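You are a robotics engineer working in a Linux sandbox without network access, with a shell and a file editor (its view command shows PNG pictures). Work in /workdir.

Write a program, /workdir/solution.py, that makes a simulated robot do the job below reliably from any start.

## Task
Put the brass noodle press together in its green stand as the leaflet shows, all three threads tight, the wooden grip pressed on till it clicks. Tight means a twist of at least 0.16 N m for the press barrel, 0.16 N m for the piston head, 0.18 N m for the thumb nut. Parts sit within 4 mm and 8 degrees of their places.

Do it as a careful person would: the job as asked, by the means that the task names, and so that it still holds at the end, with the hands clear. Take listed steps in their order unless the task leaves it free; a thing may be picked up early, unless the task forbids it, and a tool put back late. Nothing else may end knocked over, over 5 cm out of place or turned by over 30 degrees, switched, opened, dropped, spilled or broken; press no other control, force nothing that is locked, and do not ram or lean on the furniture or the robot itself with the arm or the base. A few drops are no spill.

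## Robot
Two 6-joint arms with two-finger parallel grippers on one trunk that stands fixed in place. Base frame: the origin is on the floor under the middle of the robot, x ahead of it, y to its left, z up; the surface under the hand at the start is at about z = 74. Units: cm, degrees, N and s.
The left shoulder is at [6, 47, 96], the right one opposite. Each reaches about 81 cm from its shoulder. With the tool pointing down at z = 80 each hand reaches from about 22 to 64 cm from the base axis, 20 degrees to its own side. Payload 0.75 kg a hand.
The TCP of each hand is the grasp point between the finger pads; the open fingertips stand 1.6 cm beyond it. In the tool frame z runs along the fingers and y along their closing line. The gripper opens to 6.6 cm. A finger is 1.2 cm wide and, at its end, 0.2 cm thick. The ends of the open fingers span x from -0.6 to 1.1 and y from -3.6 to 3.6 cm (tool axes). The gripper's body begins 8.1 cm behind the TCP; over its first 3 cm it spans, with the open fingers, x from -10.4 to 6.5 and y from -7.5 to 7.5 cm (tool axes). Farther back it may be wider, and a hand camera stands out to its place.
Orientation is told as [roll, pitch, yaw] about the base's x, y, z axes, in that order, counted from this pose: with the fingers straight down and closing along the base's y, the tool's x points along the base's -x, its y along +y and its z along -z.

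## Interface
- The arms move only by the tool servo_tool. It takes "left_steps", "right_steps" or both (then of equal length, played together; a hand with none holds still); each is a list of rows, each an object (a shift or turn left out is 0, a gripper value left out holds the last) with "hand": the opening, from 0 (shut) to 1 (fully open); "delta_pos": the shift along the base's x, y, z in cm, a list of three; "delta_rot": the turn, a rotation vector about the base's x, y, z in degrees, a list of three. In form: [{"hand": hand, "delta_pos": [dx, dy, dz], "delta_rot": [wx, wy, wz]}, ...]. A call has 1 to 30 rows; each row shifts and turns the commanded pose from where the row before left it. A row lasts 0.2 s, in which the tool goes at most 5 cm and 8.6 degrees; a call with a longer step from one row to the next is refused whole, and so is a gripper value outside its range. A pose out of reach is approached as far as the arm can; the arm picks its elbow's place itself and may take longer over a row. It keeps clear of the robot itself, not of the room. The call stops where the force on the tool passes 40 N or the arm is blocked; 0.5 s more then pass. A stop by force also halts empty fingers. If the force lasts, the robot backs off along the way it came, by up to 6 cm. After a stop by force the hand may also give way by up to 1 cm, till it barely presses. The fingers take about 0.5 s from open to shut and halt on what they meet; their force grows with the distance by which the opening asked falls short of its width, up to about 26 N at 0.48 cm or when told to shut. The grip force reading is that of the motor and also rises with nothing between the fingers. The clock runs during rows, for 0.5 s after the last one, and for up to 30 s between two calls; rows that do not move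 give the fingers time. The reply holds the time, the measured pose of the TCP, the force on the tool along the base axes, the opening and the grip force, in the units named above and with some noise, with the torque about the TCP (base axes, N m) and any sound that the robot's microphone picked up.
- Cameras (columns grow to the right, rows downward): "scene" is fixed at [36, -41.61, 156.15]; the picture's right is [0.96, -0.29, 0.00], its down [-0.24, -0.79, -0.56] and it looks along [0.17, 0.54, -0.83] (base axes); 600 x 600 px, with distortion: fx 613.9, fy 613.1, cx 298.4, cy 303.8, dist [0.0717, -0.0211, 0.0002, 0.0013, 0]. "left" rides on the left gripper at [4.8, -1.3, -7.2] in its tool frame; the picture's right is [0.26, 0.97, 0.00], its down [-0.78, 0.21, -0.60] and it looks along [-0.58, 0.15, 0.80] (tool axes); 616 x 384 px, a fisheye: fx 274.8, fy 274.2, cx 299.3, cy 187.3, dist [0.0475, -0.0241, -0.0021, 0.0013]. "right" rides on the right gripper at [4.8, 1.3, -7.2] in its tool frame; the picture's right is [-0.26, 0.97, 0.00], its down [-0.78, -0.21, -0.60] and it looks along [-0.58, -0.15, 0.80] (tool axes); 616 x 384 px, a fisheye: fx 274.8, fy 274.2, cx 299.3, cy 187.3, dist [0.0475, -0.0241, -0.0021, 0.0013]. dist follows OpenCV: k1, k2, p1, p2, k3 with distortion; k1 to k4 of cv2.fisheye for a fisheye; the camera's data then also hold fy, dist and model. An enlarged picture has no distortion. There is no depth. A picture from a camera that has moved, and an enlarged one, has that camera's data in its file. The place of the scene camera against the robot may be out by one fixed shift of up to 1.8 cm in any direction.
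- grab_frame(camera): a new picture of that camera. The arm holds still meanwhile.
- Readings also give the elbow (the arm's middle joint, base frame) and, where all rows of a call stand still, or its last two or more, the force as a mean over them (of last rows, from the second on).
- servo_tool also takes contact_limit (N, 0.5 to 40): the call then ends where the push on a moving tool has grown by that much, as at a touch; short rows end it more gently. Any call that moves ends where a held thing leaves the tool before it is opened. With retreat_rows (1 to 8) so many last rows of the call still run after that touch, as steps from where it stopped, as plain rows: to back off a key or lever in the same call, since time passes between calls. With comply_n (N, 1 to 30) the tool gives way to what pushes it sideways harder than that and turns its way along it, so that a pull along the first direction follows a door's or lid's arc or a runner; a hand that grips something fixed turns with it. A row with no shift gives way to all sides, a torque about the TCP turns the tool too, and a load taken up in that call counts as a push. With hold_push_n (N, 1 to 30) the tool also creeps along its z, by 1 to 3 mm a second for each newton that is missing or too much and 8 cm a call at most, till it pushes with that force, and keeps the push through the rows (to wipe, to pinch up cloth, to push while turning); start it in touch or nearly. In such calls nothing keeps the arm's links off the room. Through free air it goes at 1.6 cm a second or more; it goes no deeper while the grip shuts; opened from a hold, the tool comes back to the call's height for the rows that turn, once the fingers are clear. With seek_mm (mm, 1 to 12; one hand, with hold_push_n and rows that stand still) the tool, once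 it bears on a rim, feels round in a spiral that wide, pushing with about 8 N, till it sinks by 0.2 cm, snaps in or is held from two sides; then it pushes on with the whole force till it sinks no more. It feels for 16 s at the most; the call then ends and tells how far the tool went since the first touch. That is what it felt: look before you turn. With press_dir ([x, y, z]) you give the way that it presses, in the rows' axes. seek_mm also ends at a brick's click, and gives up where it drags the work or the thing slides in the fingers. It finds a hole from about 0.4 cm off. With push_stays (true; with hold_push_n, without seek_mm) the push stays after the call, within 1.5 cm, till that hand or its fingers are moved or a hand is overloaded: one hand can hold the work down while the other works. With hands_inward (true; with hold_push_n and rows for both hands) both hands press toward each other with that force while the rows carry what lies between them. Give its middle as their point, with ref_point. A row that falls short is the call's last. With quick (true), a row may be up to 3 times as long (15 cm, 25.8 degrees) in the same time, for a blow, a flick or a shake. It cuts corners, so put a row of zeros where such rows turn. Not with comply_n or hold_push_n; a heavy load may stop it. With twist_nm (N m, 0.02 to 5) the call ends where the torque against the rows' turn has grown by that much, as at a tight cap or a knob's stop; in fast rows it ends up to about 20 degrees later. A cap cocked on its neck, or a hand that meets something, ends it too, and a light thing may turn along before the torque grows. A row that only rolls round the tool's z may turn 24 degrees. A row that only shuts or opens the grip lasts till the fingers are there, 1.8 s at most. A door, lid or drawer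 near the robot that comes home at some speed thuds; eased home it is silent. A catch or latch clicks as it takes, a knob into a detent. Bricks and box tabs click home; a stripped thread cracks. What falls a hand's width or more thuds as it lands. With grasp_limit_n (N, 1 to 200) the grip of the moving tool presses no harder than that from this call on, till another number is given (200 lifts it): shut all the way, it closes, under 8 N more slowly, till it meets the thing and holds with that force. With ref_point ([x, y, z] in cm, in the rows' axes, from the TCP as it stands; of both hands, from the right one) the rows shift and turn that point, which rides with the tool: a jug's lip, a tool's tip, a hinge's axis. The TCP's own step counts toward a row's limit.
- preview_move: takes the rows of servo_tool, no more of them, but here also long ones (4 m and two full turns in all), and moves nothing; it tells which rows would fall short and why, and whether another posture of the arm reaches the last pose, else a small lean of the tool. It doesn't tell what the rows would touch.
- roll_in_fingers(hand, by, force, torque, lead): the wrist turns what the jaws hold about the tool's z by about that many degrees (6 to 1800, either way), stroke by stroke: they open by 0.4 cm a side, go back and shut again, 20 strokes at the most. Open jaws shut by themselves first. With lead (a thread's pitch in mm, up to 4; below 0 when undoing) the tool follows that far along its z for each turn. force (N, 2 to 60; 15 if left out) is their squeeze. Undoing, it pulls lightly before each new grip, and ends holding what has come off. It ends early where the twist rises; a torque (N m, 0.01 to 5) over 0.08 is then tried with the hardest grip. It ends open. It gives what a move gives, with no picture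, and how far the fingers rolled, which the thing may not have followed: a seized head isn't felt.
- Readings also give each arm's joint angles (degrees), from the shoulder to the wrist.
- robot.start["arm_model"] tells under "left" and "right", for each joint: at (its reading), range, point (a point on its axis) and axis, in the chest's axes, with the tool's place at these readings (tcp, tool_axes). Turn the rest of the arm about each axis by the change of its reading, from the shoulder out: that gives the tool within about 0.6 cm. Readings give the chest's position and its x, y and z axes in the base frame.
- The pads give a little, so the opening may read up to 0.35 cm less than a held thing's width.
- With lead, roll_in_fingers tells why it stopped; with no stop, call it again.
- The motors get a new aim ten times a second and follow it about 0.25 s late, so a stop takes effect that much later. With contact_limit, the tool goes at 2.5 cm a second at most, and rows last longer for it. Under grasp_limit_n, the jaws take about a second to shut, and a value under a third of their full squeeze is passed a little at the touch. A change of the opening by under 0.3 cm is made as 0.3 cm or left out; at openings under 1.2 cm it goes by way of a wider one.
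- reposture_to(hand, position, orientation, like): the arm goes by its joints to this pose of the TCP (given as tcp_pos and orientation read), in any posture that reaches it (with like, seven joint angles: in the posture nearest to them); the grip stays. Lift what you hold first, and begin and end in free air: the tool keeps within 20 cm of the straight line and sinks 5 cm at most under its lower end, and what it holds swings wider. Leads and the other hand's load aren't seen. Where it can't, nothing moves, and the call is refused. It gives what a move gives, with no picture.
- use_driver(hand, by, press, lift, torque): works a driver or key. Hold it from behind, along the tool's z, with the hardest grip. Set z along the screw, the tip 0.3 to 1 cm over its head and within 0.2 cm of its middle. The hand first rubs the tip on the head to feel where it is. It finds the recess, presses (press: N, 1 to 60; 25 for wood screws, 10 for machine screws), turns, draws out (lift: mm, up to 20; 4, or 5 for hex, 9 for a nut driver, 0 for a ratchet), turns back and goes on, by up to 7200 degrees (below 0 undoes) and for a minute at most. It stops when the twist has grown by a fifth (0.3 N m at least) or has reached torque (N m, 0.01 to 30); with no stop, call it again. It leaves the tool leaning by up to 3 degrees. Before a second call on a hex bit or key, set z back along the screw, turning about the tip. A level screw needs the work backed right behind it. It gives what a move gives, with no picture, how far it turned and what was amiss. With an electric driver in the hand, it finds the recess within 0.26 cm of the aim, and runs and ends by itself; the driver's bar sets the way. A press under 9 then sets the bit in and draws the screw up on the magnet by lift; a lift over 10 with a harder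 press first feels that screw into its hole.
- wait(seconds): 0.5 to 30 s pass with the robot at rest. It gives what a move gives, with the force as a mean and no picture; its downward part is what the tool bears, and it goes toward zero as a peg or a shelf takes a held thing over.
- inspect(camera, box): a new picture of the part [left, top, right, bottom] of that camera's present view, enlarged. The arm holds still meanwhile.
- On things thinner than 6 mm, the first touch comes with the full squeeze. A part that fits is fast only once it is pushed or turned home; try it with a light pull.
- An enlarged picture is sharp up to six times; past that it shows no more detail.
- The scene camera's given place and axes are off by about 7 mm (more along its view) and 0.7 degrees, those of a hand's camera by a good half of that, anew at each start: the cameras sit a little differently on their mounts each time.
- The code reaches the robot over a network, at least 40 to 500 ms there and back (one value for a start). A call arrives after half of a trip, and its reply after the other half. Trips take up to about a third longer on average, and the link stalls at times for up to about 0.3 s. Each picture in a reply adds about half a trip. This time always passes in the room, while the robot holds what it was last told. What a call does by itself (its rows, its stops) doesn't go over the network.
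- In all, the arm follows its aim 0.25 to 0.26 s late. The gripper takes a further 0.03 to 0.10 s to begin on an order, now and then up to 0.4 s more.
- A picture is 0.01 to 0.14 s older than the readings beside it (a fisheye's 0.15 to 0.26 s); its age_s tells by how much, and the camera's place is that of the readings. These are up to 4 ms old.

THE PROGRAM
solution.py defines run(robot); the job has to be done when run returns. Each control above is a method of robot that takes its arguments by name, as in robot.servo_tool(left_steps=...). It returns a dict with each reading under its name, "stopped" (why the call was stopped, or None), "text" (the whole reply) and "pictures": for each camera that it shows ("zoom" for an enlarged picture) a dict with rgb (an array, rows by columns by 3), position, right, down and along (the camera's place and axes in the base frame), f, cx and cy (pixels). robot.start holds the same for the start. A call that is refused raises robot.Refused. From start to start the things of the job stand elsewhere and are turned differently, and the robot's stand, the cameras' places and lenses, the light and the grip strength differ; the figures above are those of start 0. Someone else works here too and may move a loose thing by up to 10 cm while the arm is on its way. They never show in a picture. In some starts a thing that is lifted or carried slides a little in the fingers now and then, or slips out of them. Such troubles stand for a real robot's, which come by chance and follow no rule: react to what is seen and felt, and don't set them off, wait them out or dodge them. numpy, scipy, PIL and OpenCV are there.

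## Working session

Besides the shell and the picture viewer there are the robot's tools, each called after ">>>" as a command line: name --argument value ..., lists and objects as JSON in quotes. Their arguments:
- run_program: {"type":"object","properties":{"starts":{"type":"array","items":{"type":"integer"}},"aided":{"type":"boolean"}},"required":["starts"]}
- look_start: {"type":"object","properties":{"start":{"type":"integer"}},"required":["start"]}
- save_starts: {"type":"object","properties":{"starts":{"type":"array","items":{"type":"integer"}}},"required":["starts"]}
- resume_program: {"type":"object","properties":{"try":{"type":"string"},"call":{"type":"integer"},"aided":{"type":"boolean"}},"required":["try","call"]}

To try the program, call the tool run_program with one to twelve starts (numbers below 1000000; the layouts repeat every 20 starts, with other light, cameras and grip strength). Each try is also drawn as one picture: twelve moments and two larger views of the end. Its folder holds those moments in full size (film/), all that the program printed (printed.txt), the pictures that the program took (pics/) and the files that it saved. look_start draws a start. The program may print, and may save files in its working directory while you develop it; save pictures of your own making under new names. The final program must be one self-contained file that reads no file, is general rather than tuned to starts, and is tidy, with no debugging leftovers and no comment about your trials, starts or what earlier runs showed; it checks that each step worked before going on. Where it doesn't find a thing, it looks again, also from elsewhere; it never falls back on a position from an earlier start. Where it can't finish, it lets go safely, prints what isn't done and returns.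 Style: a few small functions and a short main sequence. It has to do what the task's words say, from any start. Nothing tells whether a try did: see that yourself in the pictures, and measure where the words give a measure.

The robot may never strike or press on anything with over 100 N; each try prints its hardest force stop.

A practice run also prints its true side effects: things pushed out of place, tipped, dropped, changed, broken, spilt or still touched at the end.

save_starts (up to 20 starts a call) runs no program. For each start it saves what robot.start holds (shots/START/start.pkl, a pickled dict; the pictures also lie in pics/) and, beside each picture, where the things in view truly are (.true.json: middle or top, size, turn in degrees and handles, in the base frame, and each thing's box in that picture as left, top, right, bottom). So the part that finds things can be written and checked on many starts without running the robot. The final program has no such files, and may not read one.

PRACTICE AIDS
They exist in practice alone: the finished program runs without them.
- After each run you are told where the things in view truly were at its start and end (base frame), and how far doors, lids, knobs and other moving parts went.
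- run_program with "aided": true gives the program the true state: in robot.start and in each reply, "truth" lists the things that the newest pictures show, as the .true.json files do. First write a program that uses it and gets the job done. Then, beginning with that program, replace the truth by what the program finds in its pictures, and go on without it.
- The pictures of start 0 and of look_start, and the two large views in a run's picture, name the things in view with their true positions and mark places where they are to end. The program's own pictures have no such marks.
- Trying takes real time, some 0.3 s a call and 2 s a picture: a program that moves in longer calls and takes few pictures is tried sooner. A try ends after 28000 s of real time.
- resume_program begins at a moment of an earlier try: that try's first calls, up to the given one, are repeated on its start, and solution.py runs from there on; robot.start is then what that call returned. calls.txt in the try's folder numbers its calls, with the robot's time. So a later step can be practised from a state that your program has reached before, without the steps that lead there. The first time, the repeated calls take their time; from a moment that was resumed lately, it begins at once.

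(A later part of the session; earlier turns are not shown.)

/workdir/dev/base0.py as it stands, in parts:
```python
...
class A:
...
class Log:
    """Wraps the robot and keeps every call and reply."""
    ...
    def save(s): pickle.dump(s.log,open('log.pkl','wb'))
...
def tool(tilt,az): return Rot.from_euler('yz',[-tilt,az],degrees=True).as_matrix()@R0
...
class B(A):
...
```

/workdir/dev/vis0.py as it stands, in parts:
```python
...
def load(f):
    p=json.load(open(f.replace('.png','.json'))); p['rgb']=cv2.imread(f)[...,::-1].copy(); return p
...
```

View /tmp/m0.png

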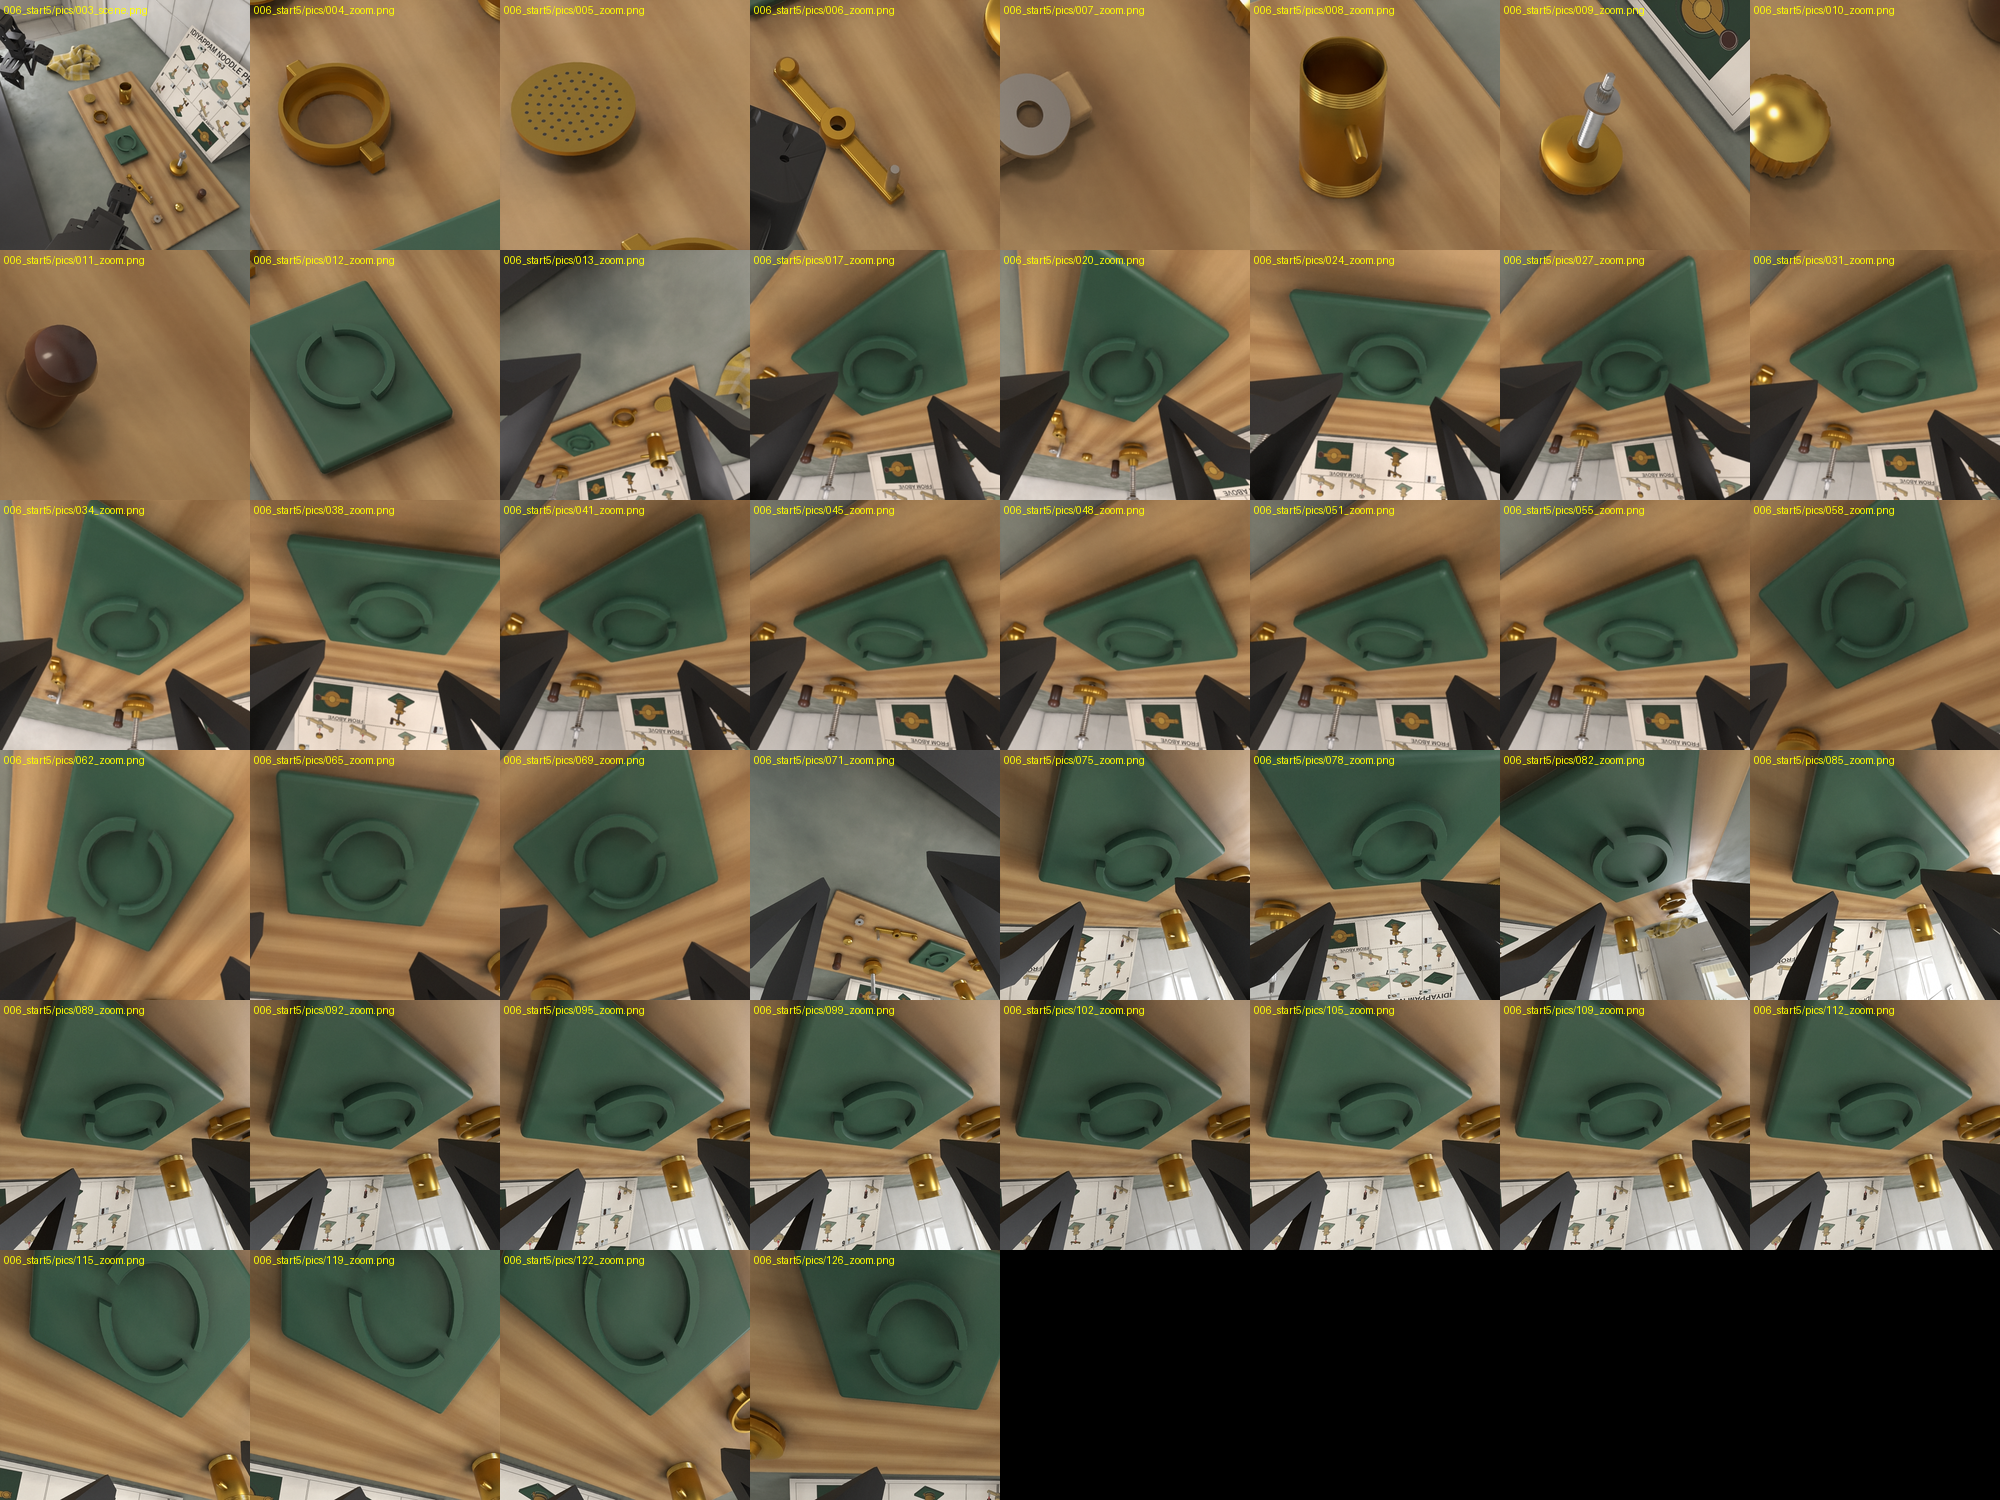

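```bash
cd /workdir; python3 - <<'EOF'
import pickle,numpy as np
log=pickle.load(open('runs/006_start3/log.pkl','rb'))
for i,(n,k,o) in enumerate(log):
    if n=='servo_tool':
        h=[x for x in k][0].split('_')[0]; r=k[h+'_steps']
        if np.abs(r[0]['delta_pos']).sum()+np.abs(r[0]['delta_rot']).sum()==0: continue
        print(i,h,len(r),np.round(r[0]['delta_pos'],1),np.round(r[0]['delta_rot'],1),o[h+'_tcp_pos'],o[h+'_orientation'],o[h+'_joint angles'],'SHORT' if 'out of reach' in o['text'] else '')
print(log[38][2]['text'])
EOF
```

```text
1 left 8 [-0.   2.5 -1.5] [-0.1 -0.  -5. ] [26.87, 29.82, 95.43] [-1.0, 0.7, -39.5] [38.7, -12.3, 0.0, 124.2, 1.1, 68.8, -1.3] 
2 right 6 [-0.8 -2.4 -1.4] [ 0.2 -0.1  6.6] [26.85, -29.79, 95.48] [0.9, 0.4, 39.8] [38.9, -12.4, 0.0, 124.2, 0.9, 68.7, -1.3] 
14 left 12 [ 1.9 -2.1 -1. ] [-1.1 -1.2 -0.3] [49.38, 6.17, 82.27] [-1.0, -19.0, -43.4] [42.9, 45.2, 0.0, 67.9, 1.5, 48.0, -1.5] 
17 left 5 [0.2 0.1 0. ] [-0.  0. -7.] [50.22, 6.44, 82.22] [-2.0, -19.4, -78.2] [38.0, 50.0, 0.0, 58.9, 16.4, 58.4, -47.6] 
20 left 10 [-0.2 -0.2  0. ] [-0. -0.  7.] [48.77, 4.88, 82.22] [-0.2, -19.2, -9.0] [48.5, 48.9, 0.0, 60.8, -14.4, 56.0, 46.0] 
23 left 5 [0.1 0.2 0. ] [ 0.  0. -7.] [49.17, 5.89, 80.97] [-0.8, -18.0, -43.6] [43.3, 47.0, 0.0, 66.8, 1.2, 48.2, -1.1] 
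26 left 3 [-0.7  0.7  0.7] [-3.4 -3.6  0. ] [47.07, 7.81, 83.29] [-1.2, -33.2, -43.5] [43.2, 33.6, 0.0, 92.4, 4.0, 20.8, -4.1] 
29 left 5 [0.5 0.3 0. ] [ 0.  0. -7.] [49.74, 9.36, 84.3] [-2.2, -34.6, -77.7] [32.1, 39.2, 0.0, 80.2, 38.9, 43.5, -71.1] 
32 left 10 [-0.4 -0.4  0. ] [-0. -0.  7.] [45.83, 5.35, 84.28] [-0.3, -34.5, -9.2] [54.2, 38.0, 0.0, 82.5, -38.1, 40.0, 70.4] 
35 left 5 [0.3 0.5 0. ] [ 0. -0. -7.] [47.14, 7.93, 83.27] [-1.0, -33.0, -43.7] [43.1, 33.7, 0.0, 92.3, 3.7, 21.0, -4.1] 
38 left 3 [-2.2  2.1  0. ] [-3.4 -3.6 -0. ] [43.96, 10.99, 83.67] [-0.9, -41.2, -43.4] [43.0, 25.9, 0.0, 110.4, 23.9, 2.9, -24.2] SHORT
41 left 5 [1.5 0.8 0. ] [-0.  0. -7.] [50.95, 14.88, 84.39] [-2.4, -42.6, -77.4] [23.6, 36.1, 0.0, 89.9, 56.4, 43.2, -93.9] 
44 left 11 [-1.  -1.1  0. ] [ 0.  -0.   6.4] [45.7, 9.28, 83.43] [-1.4, -41.3, -42.2] [43.3, 29.4, 0.0, 104.3, 7.1, 5.0, -6.3] SHORT
47 left 6 [0.6 1.3 0. ] [-0.  -0.  -5.8] [45.43, 9.1, 83.51] [-1.1, -41.1, -43.9] [43.3, 29.2, 0.0, 104.4, 15.7, 5.6, -16.1] SHORT
50 left 5 [ 1.2 -1.1  1.2] [4.1 4.3 0. ] [51.58, 3.65, 90.12] [-1.0, -12.4, -43.8] [43.2, 59.2, 0.0, 24.4, 1.1, 84.1, -0.7] 
53 left 5 [0.6 0.3 0. ] [-0.  0. -7.] [51.94, 3.83, 89.99] [-1.2, -12.0, -50.3] [42.3, 63.6, 0.0, 15.8, 2.8, 89.0, -7.9] SHORT
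56 left 10 [-0.5 -0.5  0. ] [-0. -0.  7.] [49.94, 1.88, 89.91] [-0.4, -12.5, -19.4] [47.5, 65.1, 0.0, 13.0, -5.5, 90.7, 27.4] SHORT
59 left 5 [0.3 0.6 0. ] [ 0.  0. -7.] [51.19, 5.17, 88.54] [-1.8, -10.7, -53.7] [41.5, 55.4, 0.0, 34.6, 4.0, 79.9, -12.8] 
62 left 10 [-2.   2.2  0.4] [1.3 1.5 0.4] [31.47, 26.61, 95.14] [-4.7, 7.4, -50.3] [37.0, 2.9, 0.0, 108.1, 2.9, 77.3, -13.9] 
64 right 14 [ 1.6  2.3 -0.9] [ 2.  -2.   0.6] [49.47, 1.74, 81.73] [0.9, -38.9, 48.2] [48.0, 48.3, 0.0, 70.1, 2.6, 22.8, -2.6] 
67 right 6 [-0.1  0.2  0. ] [-0.   0.  -5.8] [48.97, 2.9, 81.91] [-0.2, -39.4, 14.4] [56.8, 55.2, 0.0, 56.1, -38.0, 44.4, 64.4] 
70 right 10 [ 0.2 -0.2  0. ] [ 0. -0.  7.] [50.34, 1.74, 81.84] [2.3, -39.5, 82.4] [39.7, 56.5, 0.0, 53.6, 38.8, 47.3, -64.8] 
73 right 5 [-0.2  0.1  0. ] [-0. -0. -7.] [49.52, 2.06, 80.6] [1.5, -38.2, 48.2] [47.9, 50.2, 0.0, 68.3, 4.3, 23.4, -4.2] 
76 right 2 [-1.  -1.1  1. ] [ 3.7 -3.3 -0. ] [47.8, -0.13, 83.03] [1.0, -48.2, 48.2] [47.9, 41.0, 0.0, 86.7, 17.2, 4.3, -17.4] 
79 right 5 [-0.3  0.5  0. ] [-0.  0. -7.] [47.72, -0.26, 82.96] [1.2, -48.7, 47.5] [48.0, 40.9, 0.0, 87.5, 15.2, 3.0, -14.8] SHORT
82 right 10 [ 0.4 -0.4  0. ] [-0. -0.  7.] [47.61, -0.3, 82.87] [1.1, -48.4, 47.7] [48.0, 40.9, 0.0, 87.6, 14.7, 3.3, -14.5] SHORT
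85 right 5 [-0.5  0.2  0. ] [ 0. -0. -7.] [47.62, -0.28, 82.94] [1.4, -48.5, 47.2] [48.1, 40.8, 0.0, 87.6, 13.9, 3.3, -13.4] SHORT
88 right 3 [-2.  -2.2  0. ] [ 2.5 -2.2  0. ] [47.34, -0.56, 83.05] [1.0, -49.1, 47.4] [48.2, 40.0, 0.0, 89.3, 12.8, 1.7, -12.3] SHORT
91 right 5 [-0.9  1.4  0. ] [ 0. -0. -7.] [47.31, -0.56, 83.08] [1.0, -49.1, 47.4] [48.2, 40.0, 0.0, 89.3, 12.8, 1.7, -12.3] SHORT
94 right 10 [ 1.2 -1.1  0. ] [-0. -0.  7.] [47.3, -0.54, 83.12] [1.0, -49.2, 47.4] [48.3, 39.9, 0.0, 89.4, 12.6, 1.5, -12.1] SHORT
97 right 5 [-1.5  0.7  0. ] [-0.  0. -7.] [47.27, -0.54, 83.14] [1.0, -49.2, 47.4] [48.3, 39.9, 0.0, 89.4, 12.6, 1.5, -12.1] SHORT
100 right 4 [1.3 1.5 1.5] [-3.7  3.3  0. ] [52.34, 5.29, 89.03] [0.9, -30.6, 46.9] [48.4, 67.5, 0.0, 14.4, 0.1, 67.5, 1.2] SHORT
103 right 6 [-0.3  0.5  0. ] [-0.   0.  -5.8] [51.62, 5.66, 89.23] [0.4, -30.4, 42.1] [50.2, 67.1, 0.0, 14.7, -4.0, 68.1, 8.4] SHORT
106 right 10 [ 0.5 -0.5  0. ] [ 0. -0.  7.] [52.51, 4.63, 87.64] [1.3, -29.4, 55.1] [46.4, 68.3, 0.0, 15.0, 5.9, 67.9, -9.9] SHORT
109 right 5 [-0.7  0.3  0. ] [-0. -0. -7.] [49.65, 6.1, 89.81] [-0.3, -31.5, 24.5] [55.1, 67.2, 0.0, 13.8, -16.5, 72.1, 32.0] 
112 right 12 [-1.7 -2.5  0.4] [-2.3  2.4 -0.7] [29.55, -23.04, 94.79] [-15.8, 4.9, 19.1] [51.9, 7.5, 0.0, 104.1, -10.7, 81.3, 34.8] 
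time_s: 34.5
left_tcp_pos: [43.96, 10.99, 83.67]
left_orientation: [-0.9, -41.2, -43.4]
left_force: [8.8, -6.8, -6.2]
left_torque: [0.06, 0.19, -0.04]
left_opening: 6.6
left_gripper_force: 0.2
left_joint angles: [43.0, 25.9, 0.0, 110.4, 23.9, 2.9, -24.2]
left_elbow: [19.5, 34.42, 120.4]
left hand out of reach, approached as far as the arm can: row 2 (row 2: the arm can't take that pose from this posture; short by 1.4 cm and 2.0 degrees)
right_tcp_pos: [26.73, -29.98, 95.35]
right_orientation: [1.0, 0.5, 39.8]
right_force: [1.6, 2.1, -0.1]
right_torque: [-0.03, -0.01, -0.09]
right_opening: 6.6
right_gripper_force: 0.0
right_joint angles: [38.7, -12.7, 0.0, 124.7, 1.0, 68.6, -1.6]
right_elbow: [5.39, -47.5, 126.59]
left joints allow a turn about the tool's z of: [160.0, -230.0]
chest position: [-0.0, -0.01, 96.0]
chest axes: [[1.0, 0.0, 0.0], [0.0, 1.0, 0.0], [0.0, 0.0, 1.0]]
```

```bash
cd /workdir; cat > dev/kin0.py <<'EOF'
import numpy as np
from scipy.spatial.transform import Rotation as Rot
USE=[0,1,3,4,5,6]
class Kin:
    def __init__(s,m,chest=(0,0,96)):
        s.at=np.array(m['at'])[USE]; s.pt=np.array(m['point'])[USE]+chest; a=np.array(m['axis'])[USE]; s.ax=a/np.linalg.norm(a,axis=1)[:,None]
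        s.T0=np.eye(4); s.T0[:3,:3]=Rot.from_matrix(np.array(m['tool_axes']).T).as_matrix(); s.T0[:3,3]=np.array(m['tcp'])+chest
    def fk(s,q):
        """tool pose and Jacobian (cm/deg, deg/deg)"""
        T=np.eye(4); A=[];P=[]
        for Ri,a,p in zip(Rot.from_rotvec(s.ax*(q-s.at)[:,None],degrees=True).as_matrix(),s.ax,s.pt):
            A.append(T[:3,:3]@a); P.append(T[:3,:3]@p+T[:3,3]); M=np.eye(4); M[:3,:3]=Ri; M[:3,3]=p-Ri@p; T=T@M
        T=T@s.T0; A=np.array(A)
        return T,np.vstack([np.radians(np.cross(A,T[:3,3]-np.array(P))).T,A.T])
    def ik(s,T,q):
        q=np.array(q,float)
        for i in range(40):
            F,J=s.fk(q); e=np.r_[T[:3,3]-F[:3,3],Rot.from_matrix(T[:3,:3]@F[:3,:3].T).as_rotvec(degrees=True)]
            if np.abs(e).max()<1e-4: break
            d=np.linalg.solve(J.T@J+1e-4*np.eye(6),J.T@e); q+=d/max(1,np.abs(d).max()/15)
        return q,np.abs(e).max()
def reading(o,h):
    T=np.eye(4); T[:3,:3]=Rot.from_euler('xyz',o[h+'_orientation'],degrees=True).as_matrix()@np.diag([-1.,1,-1]); T[:3,3]=o[h+'_tcp_pos']; return T
EOF
cat > dev/an3.py <<'EOF'
import sys,pickle; sys.path.insert(0,'dev')
from kin0 import *
np.set_printoptions(precision=2,suppress=True,linewidth=200)
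for run in ['006_start3','006_start5','006_start6']:
  log=pickle.load(open(f'runs/{run}/log.pkl','rb'))
  for h in('left','right'):
    K=Kin(log[0][2]['arm_model'][h]); C=reading(log[0][2],h); qp=K.at
    for i,(n,k,o) in enumerate(log):
        if n!='servo_tool' or h+'_steps' not in k: continue
        if 'out of reach' in o['text']: break
        for r in k[h+'_steps']:
            C[:3,3]+=r['delta_pos']; C[:3,:3]=Rot.from_rotvec(r['delta_rot'],degrees=True).as_matrix()@C[:3,:3]
        q=np.array(o[h+'_joint angles'])[USE]; qc,e=K.ik(C,q); T,J=K.fk(q)
        if len(k[h+'_steps'])==2 and np.abs(r['delta_pos']).sum()==0:
            F=np.array(o[h+'_mean force']); tau=J[:3].T@F*180/np.pi/100+J[3:].T@o[h+'_torque']
            print(run,h,i,'dq',np.round(q-qp),'e',qc-q,'tau',tau); qp=q
EOF
python3 dev/an3.py
```

```text
006_start3 left 15 dq [-17.  32.  -2.   1. -50. -61.] e [ 0.74  0.54 -1.29 -1.51 -0.2   1.5 ] tau [-0.2   0.92  3.85 -0.04  2.58  0.  ]
006_start3 left 18 dq [ -5.   5.  -9.  15.  10. -46.] e [ 0.48  0.07 -0.58 -1.29 -1.45  0.99] tau [ 1.09  1.16  4.02 -0.09  3.    0.05]
006_start3 left 21 dq [ 11.  -1.   2. -31.  -3.  94.] e [ 0.38  0.99 -2.41 -0.52  1.38  0.68] tau [-0.17 -0.85 -0.25 -0.11  0.23 -0.06]
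006_start3 left 24 dq [ -5.  -2.   6.  16.  -8. -48.] e [ 0.34 -0.96 -0.89 -1.71 -0.1   1.4 ] tau [ 0.22  0.14 -3.79  0.1  -2.85  0.05]
006_start3 left 27 dq [ -0. -13.  25.   2. -27.  -3.] e [ 0.54 -0.84 -0.41 -4.17 -0.61  4.45] tau [ 0.33  1.31 -2.31  0.09 -1.3   0.03]
006_start3 left 30 dq [-11.   6. -12.  35.  23. -67.] e [ 0.61 -0.17  0.   -0.78 -2.14  0.43] tau [ 1.16 -0.16  2.4  -0.22  1.79  0.02]
006_start3 left 33 dq [ 22.  -1.   2. -77.  -4. 142.] e [ 0.37  1.05 -2.35 -0.12  1.43  0.32] tau [-1.26 -0.28  2.65  0.24  1.81 -0.  ]
006_start3 left 36 dq [-11.  -4.  10.  42. -19. -75.] e [ 0.54 -0.94 -0.21 -4.27 -0.81  4.25] tau [ 0.2   1.22 -2.5   0.13 -1.41  0.09]
006_start3 right 65 dq [ -3.  39. -13.   3. -66. -53.] e [ 0.51  0.4  -1.89 -2.63  0.64  2.6 ] tau [-0.11 -0.36  2.06 -0.02  1.39 -0.  ]
006_start3 right 68 dq [  9.   7. -14. -41.  22.  67.] e [ 0.36  0.97 -2.9   0.14  1.64  0.01] tau [-1.97  0.19  3.31  0.23  2.81 -0.01]
006_start3 right 71 dq [ -17.    1.   -2.   77.    3. -129.] e [ 0.17 -0.35 -0.45 -1.03 -1.29  0.41] tau [ 1.95  0.38  3.17 -0.19  2.72  0.05]
006_start3 right 74 dq [  8.  -6.  15. -35. -24.  61.] e [ 0.61 -1.5  -0.19 -3.83 -0.16  4.  ] tau [-0.61  1.18 -2.88 -0.13 -1.89 -0.08]
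006_start3 right 77 dq [  0.  -9.  19.  14. -19. -13.] e [  0.62  -1.31  -0.04 -17.6   -0.7   17.66] tau [-0.87  2.24 -1.76 -0.01 -0.77 -0.01]
006_start5 left 15 dq [  8.  33. -13.   1. -41. -36.] e [ 0.65  0.65 -1.71 -1.12  0.51  1.  ] tau [-0.31  0.99  3.91  0.01  2.59  0.12]
006_start5 left 18 dq [ -5.   5.  -9.  15.  10. -47.] e [ 0.2   0.18 -0.9  -1.1  -0.64  0.7 ] tau [ 0.93  1.27  4.09 -0.1   3.03  0.04]
006_start5 left 21 dq [ 10.  -0.   1. -32.  -1.  94.] e [ 0.2   0.7  -1.93  0.08  0.8   0.49] tau [-0.92  0.96  3.83  0.09  2.83 -0.07]
006_start5 left 24 dq [ -5.  -2.   7.  16.  -9. -47.] e [-0.05 -0.95 -1.11 -0.92  0.61  0.9 ] tau [ 0.45  0.07 -3.75  0.13 -2.79  0.07]
006_start5 left 27 dq [ -0. -13.  26.   2. -27.  -2.] e [ 0.16 -0.74 -0.82 -2.68  0.11  3.07] tau [ 0.03  1.34 -2.44 -0.03 -1.4  -0.05]
006_start5 left 30 dq [-11.   6. -12.  37.  23. -69.] e [ 0.31  0.14 -0.52 -1.08 -1.52  0.75] tau [ 1.53  0.02  2.91 -0.27  2.03  0.  ]
006_start5 left 33 dq [ 22.  -1.   1. -78.  -2. 143.] e [ 0.09  0.76 -1.65  0.68  0.54 -0.17] tau [-1.42 -0.16  2.76  0.21  1.95 -0.03]
006_start5 left 36 dq [-11.  -5.  11.  41. -21. -72.] e [ 0.06 -0.84 -0.72 -1.68  0.41  1.47] tau [ 0.58  1.07 -2.6   0.12 -1.42  0.04]
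006_start5 right 65 dq [  2.  22.  -3.   3. -59. -48.] e [ 0.72  0.29 -1.12 -3.13 -0.22  2.91] tau [0.26 0.18 3.43 0.01 2.13 0.02]
006_start5 right 68 dq [  9.   7. -14. -41.  22.  67.] e [ 0.36  0.67 -2.02  0.25  1.17  0.1 ] tau [-1.17 -0.34  1.48  0.03  1.56 -0.05]
006_start5 right 71 dq [ -17.    1.   -2.   77.    3. -129.] e [ 0.27 -0.55  0.31 -0.75 -1.66 -0.05] tau [ 2.27  0.58  3.62 -0.21  3.11  0.06]
006_start5 right 74 dq [  8.  -7.  15. -36. -24.  61.] e [ 0.52 -1.41  0.08 -2.93 -0.42  3.21] tau [-0.68  1.14 -2.78 -0.13 -1.83 -0.08]
006_start5 right 77 dq [  0.  -9.  19.  17. -20. -17.] e [  0.52  -1.22   0.13 -20.23  -0.66  20.1 ] tau [-0.83  2.17 -1.84  0.04 -0.82  0.04]
006_start6 left 15 dq [ -7.  40. -12.   1. -48. -51.] e [ 0.94 -0.16 -0.48 -1.42 -0.31  1.5 ] tau [-0.28  1.04  3.97 -0.08  2.66 -0.01]
006_start6 left 18 dq [ -4.   4.  -8.  15.  10. -46.] e [ 0.19 -0.33 -0.16 -1.19 -1.46  0.58] tau [ 1.2   1.38  4.18 -0.03  3.07  0.09]
006_start6 left 21 dq [ 10.  -1.   2. -31.  -2.  94.] e [ 0.29  0.68 -1.99 -0.33  0.87  0.59] tau [-0.94  1.23  4.19  0.09  3.02 -0.12]
006_start6 left 24 dq [ -5.  -2.   7.  16.  -9. -47.] e [ 0.14 -1.06 -0.98 -1.32  0.29  0.9 ] tau [ 0.46  1.23 -1.53  0.12 -1.64  0.05]
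006_start6 left 27 dq [  0. -13.  25.   2. -27.  -2.] e [ 0.14 -0.84 -0.4  -3.07 -0.51  2.75] tau [ 0.19  1.18 -2.58  0.11 -1.44  0.07]
006_start6 left 30 dq [-11.   6. -12.  36.  23. -68.] e [ 0.31 -0.17 -0.39 -0.67 -1.84  0.32] tau [ 1.41 -0.07  2.83 -0.24  1.95  0.06]
006_start6 left 33 dq [ 22.  -1.   1. -77.  -3. 142.] e [ 0.38  0.55 -1.54 -0.13  0.83  0.43] tau [-1.36  0.01  2.93  0.22  1.95 -0.06]
006_start6 left 36 dq [-11.  -5.  11.  42. -20. -74.] e [ 0.44 -0.94 -0.5  -4.17 -0.11  3.95] tau [ 0.58  1.16 -2.55  0.09 -1.4   0.01]
006_start6 right 65 dq [ 89.  65. -40.  -2. -65.  42.] e [ 0.22  0.2  -1.59  1.67  0.03 -1.41] tau [-0.73  0.44  3.49 -0.11  2.15 -0.05]
006_start6 right 68 dq [  9.   8. -16. -37.  24.  63.] e [ 0.07 -0.54 -0.65  0.72 -0.58 -0.26] tau [-2.2   0.39  3.43  0.19  2.96 -0.06]
006_start6 right 71 dq [ -17.   -1.    2.   77.   -2. -130.] e [ 0.07  0.36 -2.48 -0.94  1.12  0.92] tau [ 2.06  0.39  3.51 -0.26  2.95 -0.  ]
006_start6 right 74 dq [  8.  -6.  13. -40. -22.  66.] e [ 0.22 -1.6  -0.59  0.87  0.23 -0.61] tau [-0.69  0.89 -3.07 -0.14 -1.92 -0.05]
006_start6 right 77 dq [  0.  -9.  19.  -1. -20.   1.] e [ 0.22 -1.61 -0.24  1.72  0.1  -1.55] tau [ 0.63  1.9  -2.08 -0.03 -0.83 -0.04]
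```

```bash
cd /workdir; cat > dev/e4.py <<'EOF'
def run(robot):
    robot=Log(robot)
    try: go(robot)
    finally: robot.save()
def go(robot):
    a=B(robot); S=np.array([51.1,4,76.5])
    a.go('left',[27,30,95],tool(0,-40)); a.go('right',[27,-30,95],tool(0,40))
    for h,R,p in(('left',tool(25,-43),S+[0,0,5]),('right',tool(50,48),S+[0,0,19])):
        a.go(h,p,R); K=Kin(robot.start['arm_model'][h]); T=np.eye(4); T[:3,:3]=R; T[:3,3]=p
        q0,e=K.ik(T,np.array(a.last[h+'_joint angles'])[USE]); out=[]
        for i in range(70):
            tri=lambda t: 4*np.abs((t-.25)%1-.5)-1
            qc=q0+np.array([1.2,2.0,2.5,2.5,2.5,2.5])*tri(i/32)*[1,-1,1,1,-1,1]
            C=K.fk(qc)[0]; a.go(h,C[:3,3],C[:3,:3],n=1)
            q=np.array(a.last[h+'_joint angles'])[USE]; out.append(np.r_[qc-q0,q-q0])
        np.save(h+'.npy',out)
        s=1 if h=='left' else -1
        a.go(h,[27,30*s,98],tool(0,-40*s))
EOF
cat dev/base0.py dev/kin0.py dev/e4.py > solution.py
```

```text
(no output)
```

>>> run_program --starts '[3]'

```text
start 3: the program ran to its end; ended at 138 s after 146 calls; force stops 0; side effects: none; picture: runs/007_start3/film.png
truly, at the start (base frame, cm): lugged ring middle [48.1, 20.0, 75.6], turned -80.0 degrees; noodle disc middle [48.1, 31.0, 76.0], turned -90.0 degrees; press crank middle [47.1, -13.2, 76.7], turned -78.0 degrees; steel washer middle [47.1, -24.0, 75.8], turned -90.0 degrees; press barrel middle [61.1, 24.0, 79.1], turned -105.0 degrees; piston head middle [62.1, -13.0, 81.3], turned -90.0 degrees; thumb nut middle [55.1, -24.0, 75.8], turned -90.0 degrees; crank grip middle [63.1, -24.0, 77.1], turned -90.0 degrees; press stand middle [51.1, 4.0, 75.9], turned -90.0 degrees; press board middle [57.1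, 4.0, 74.9], turned -90.0 degrees
truly, at the end (base frame, cm): lugged ring middle [48.1, 20.0, 75.6], turned -80.0 degrees; noodle disc middle [48.1, 31.0, 76.0], turned -90.0 degrees; press crank middle [47.1, -13.2, 76.7], turned -78.0 degrees; steel washer middle [47.1, -24.0, 75.8], turned -90.0 degrees; press barrel middle [61.1, 24.0, 79.1], turned -105.0 degrees; piston head middle [62.1, -13.0, 81.3], turned -90.0 degrees; thumb nut middle [55.1, -24.0, 75.8], turned -90.0 degrees; crank grip middle [63.1, -24.0, 77.1], turned -90.0 degrees; press stand middle [51.1, 4.0, 75.9], turned -90.0 degrees; yellow napkin middle [52.6, 56.5, 75.6], its own corners [[56.7, 60.0, 74.1], [61.0, 49.7, 75.0], [53.3, 43.6, 74.1], [39.4, 67.2, 74.1]], 34% lying open
```

```bash
cd /workdir; cat > tools/plot.py <<'EOF'
import numpy as np,cv2
def panel(series,W=330,H=300,title='',lines=True,lim=None):
    im=np.full((H,W,3),255,np.uint8); X=np.concatenate([s[0] for s in series]); Y=np.concatenate([s[1] for s in series])
    x0,x1,y0,y1=lim or (X.min(),X.max()+1e-9,Y.min(),Y.max()+1e-9)
    f=lambda x,y:np.c_[30+(np.array(x)-x0)/(x1-x0)*(W-40),H-20-(np.array(y)-y0)/(y1-y0)*(H-45)].astype(np.int32)
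    for (x,y),c in zip(series,[(200,0,0),(0,0,220),(0,150,0),(0,140,200),(150,0,150),(0,0,0)]*5):
        p=f(x,y)
        if lines: cv2.polylines(im,[p],False,c,1,cv2.LINE_AA)
        for q in p: cv2.circle(im,tuple(int(v) for v in q),2,c,-1)
    cv2.putText(im,f'{title} x[{x0:.2f},{x1:.2f}] y[{y0:.2f},{y1:.2f}]',(2,12),0,.38,(0,0,0),1,cv2.LINE_AA); return im
def grid(ims,cols,out):
    ims=list(ims); ims+=[np.zeros_like(ims[0])]*(-len(ims)%cols)
    cv2.imwrite(out,np.vstack([np.hstack(ims[i:i+cols]) for i in range(0,len(ims),cols)]))
EOF
python3 - <<'EOF'
import sys; sys.path.insert(0,'tools')
from plot import *
ims=[]
for h in('left','right'):
    d=np.load(f'runs/007_start3/{h}.npy')
    for j in range(6): ims.append(panel([(d[:,j],d[:,6+j])],title=f'{h} {j}',lim=(-3,3,-3,3)))
    e=d[:,:6]-d[:,6:]; print(h,np.percentile(e,[5,95],axis=0).round(2))
grid(ims,6,'/tmp/m0.png')
EOF
```

```text
left [[ 0.13 -1.22 -2.07 -2.2  -0.28  1.31]
 [ 0.83  0.76 -0.74 -1.49  0.57  2.29]]
right [[-0.09 -1.81 -1.13 -3.12 -0.78  1.81]
 [ 0.64  0.12  0.48 -1.72  0.08  2.81]]
```

View /tmp/m0.png

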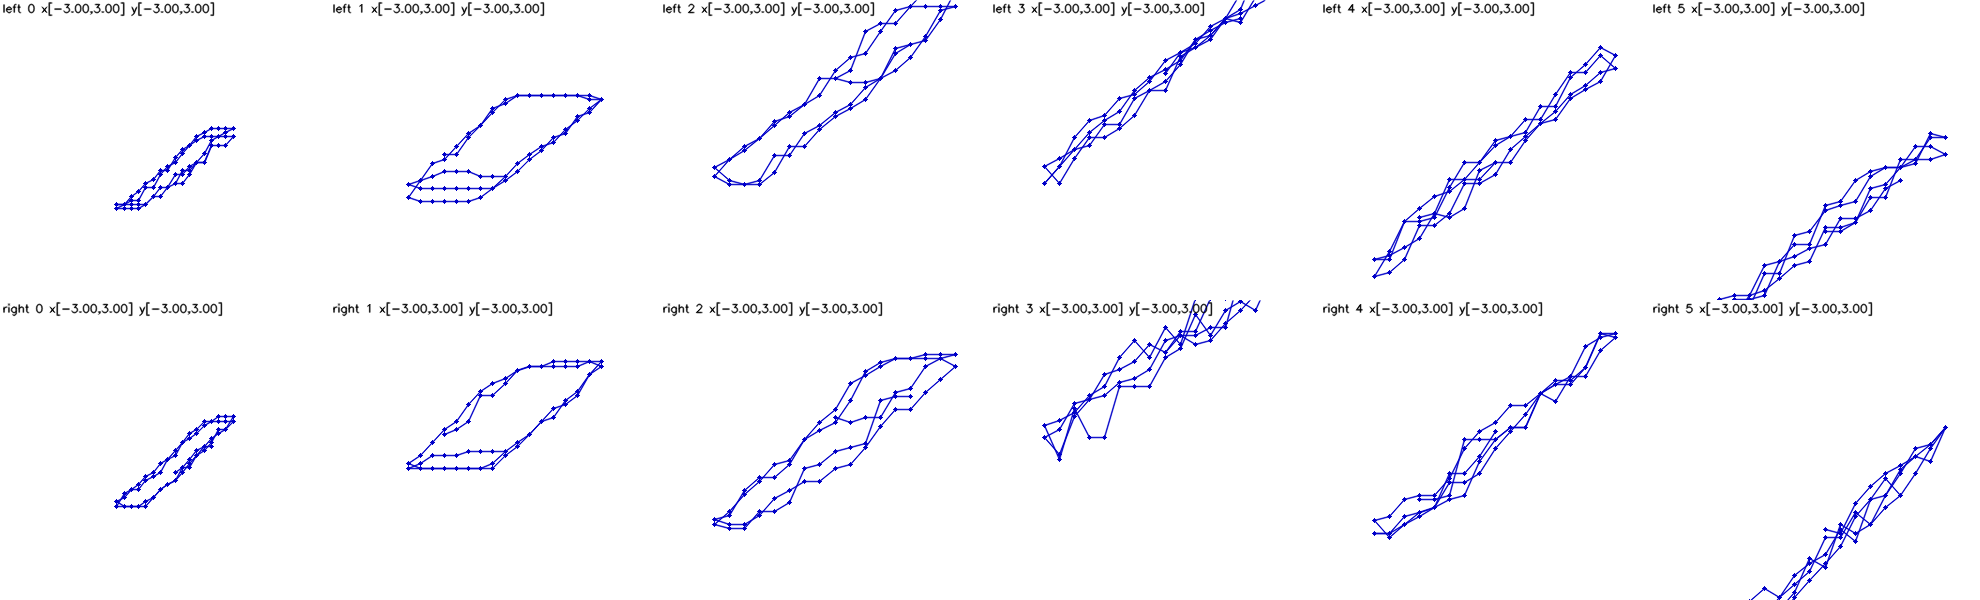

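```bash
cd /workdir; cat > dev/e5.py <<'EOF'
def run(robot):
    robot=Log(robot)
    try: go(robot)
    finally: robot.save()
def go(robot):
    a=B(robot); S=np.array([51.1,4,76.5])
    a.go('left',[27,30,95],tool(0,-40)); a.go('right',[27,-30,95],tool(0,40))
    for h,R,p in(('left',tool(25,-43),S+[0,0,5]),):
        a.go(h,p,R); K=Kin(robot.start['arm_model'][h]); T=np.eye(4); T[:3,:3]=R; T[:3,3]=p
        q0,e=K.ik(T,np.array(a.last[h+'_joint angles'])[USE]); out=[]
        for j,st in((4,.1),(3,.15),(0,.06),(2,.12),(1,.15),(None,0)):
          for s in (list(range(1,11))+list(range(9,-11,-1))+list(range(-9,1)) if j is not None else [0]*10):
            qc=q0.copy()
            if j is not None: qc[j]+=s*st
            C=K.fk(qc)[0]; a.go(h,C[:3,3],C[:3,:3],n=1)
            q=np.array(a.last[h+'_joint angles'])[USE]; out.append(np.r_[qc-q0,q-q0,np.array(a.last[h+'_tcp_pos'])-p,C[:3,3]-p])
        np.save(h+'.npy',out)
EOF
cat dev/base0.py dev/kin0.py dev/e5.py > solution.py
```

```text
(no output)
```

>>> run_program --starts '[3]' --aided true

```text
start 3: the program ran to its end; ended at 186 s after 213 calls; force stops 0; side effects: none; picture: runs/008_start3/film.png
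truly, at the start (base frame, cm): lugged ring middle [48.1, 20.0, 75.6], turned -80.0 degrees; noodle disc middle [48.1, 31.0, 76.0], turned -90.0 degrees; press crank middle [47.1, -13.2, 76.7], turned -78.0 degrees; steel washer middle [47.1, -24.0, 75.8], turned -90.0 degrees; press barrel middle [61.1, 24.0, 79.1], turned -105.0 degrees; piston head middle [62.1, -13.0, 81.3], turned -90.0 degrees; thumb nut middle [55.1, -24.0, 75.8], turned -90.0 degrees; crank grip middle [63.1, -24.0, 77.1], turned -90.0 degrees; press stand middle [51.1, 4.0, 75.9], turned -90.0 degrees; press board middle [57.1, 4.0, 74.9], turned -90.0 degrees
truly, at the end (base frame, cm): lugged ring middle [48.1, 20.0, 75.6], turned -80.0 degrees; noodle disc middle [48.1, 31.0, 76.0], turned -90.0 degrees; press crank middle [47.1, -13.2, 76.7], turned -78.0 degrees; steel washer middle [47.1, -24.0, 75.8], turned -90.0 degrees; press barrel middle [61.1, 24.0, 79.1], turned -105.0 degrees; piston head middle [62.1, -13.0, 81.3], turned -90.0 degrees; thumb nut middle [55.1, -24.0, 75.8], turned -90.0 degrees; crank grip middle [63.1, -24.0, 77.1], turned -90.0 degrees; press stand middle [51.1, 4.0, 75.9], turned -90.0 degrees; press board middle [57.1, 4.0, 74.9], turned -90.0 degrees; noodle press leaflet middle [84.8, 5.3, 87.3], turned -90.0 degrees
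```

```bash
cd /workdir; python3 - <<'EOF'
import sys; sys.path.insert(0,'tools')
from plot import *
ims=[]
d=np.load(f'runs/008_start3/left.npy'); t=np.arange(len(d))
for j in range(6): ims.append(panel([(t,d[:,j]),(t,d[:,6+j]-d[0,6+j])],W=900,H=220,title=f'{j}'))
for j in range(3): ims.append(panel([(t,d[:,15+j]),(t,d[:,12+j]-d[0,12+j])],W=900,H=220,title=f'xyz {j}'))
grid(ims,2,'/tmp/m0.png')
EOF
```

```text
(no output)
```

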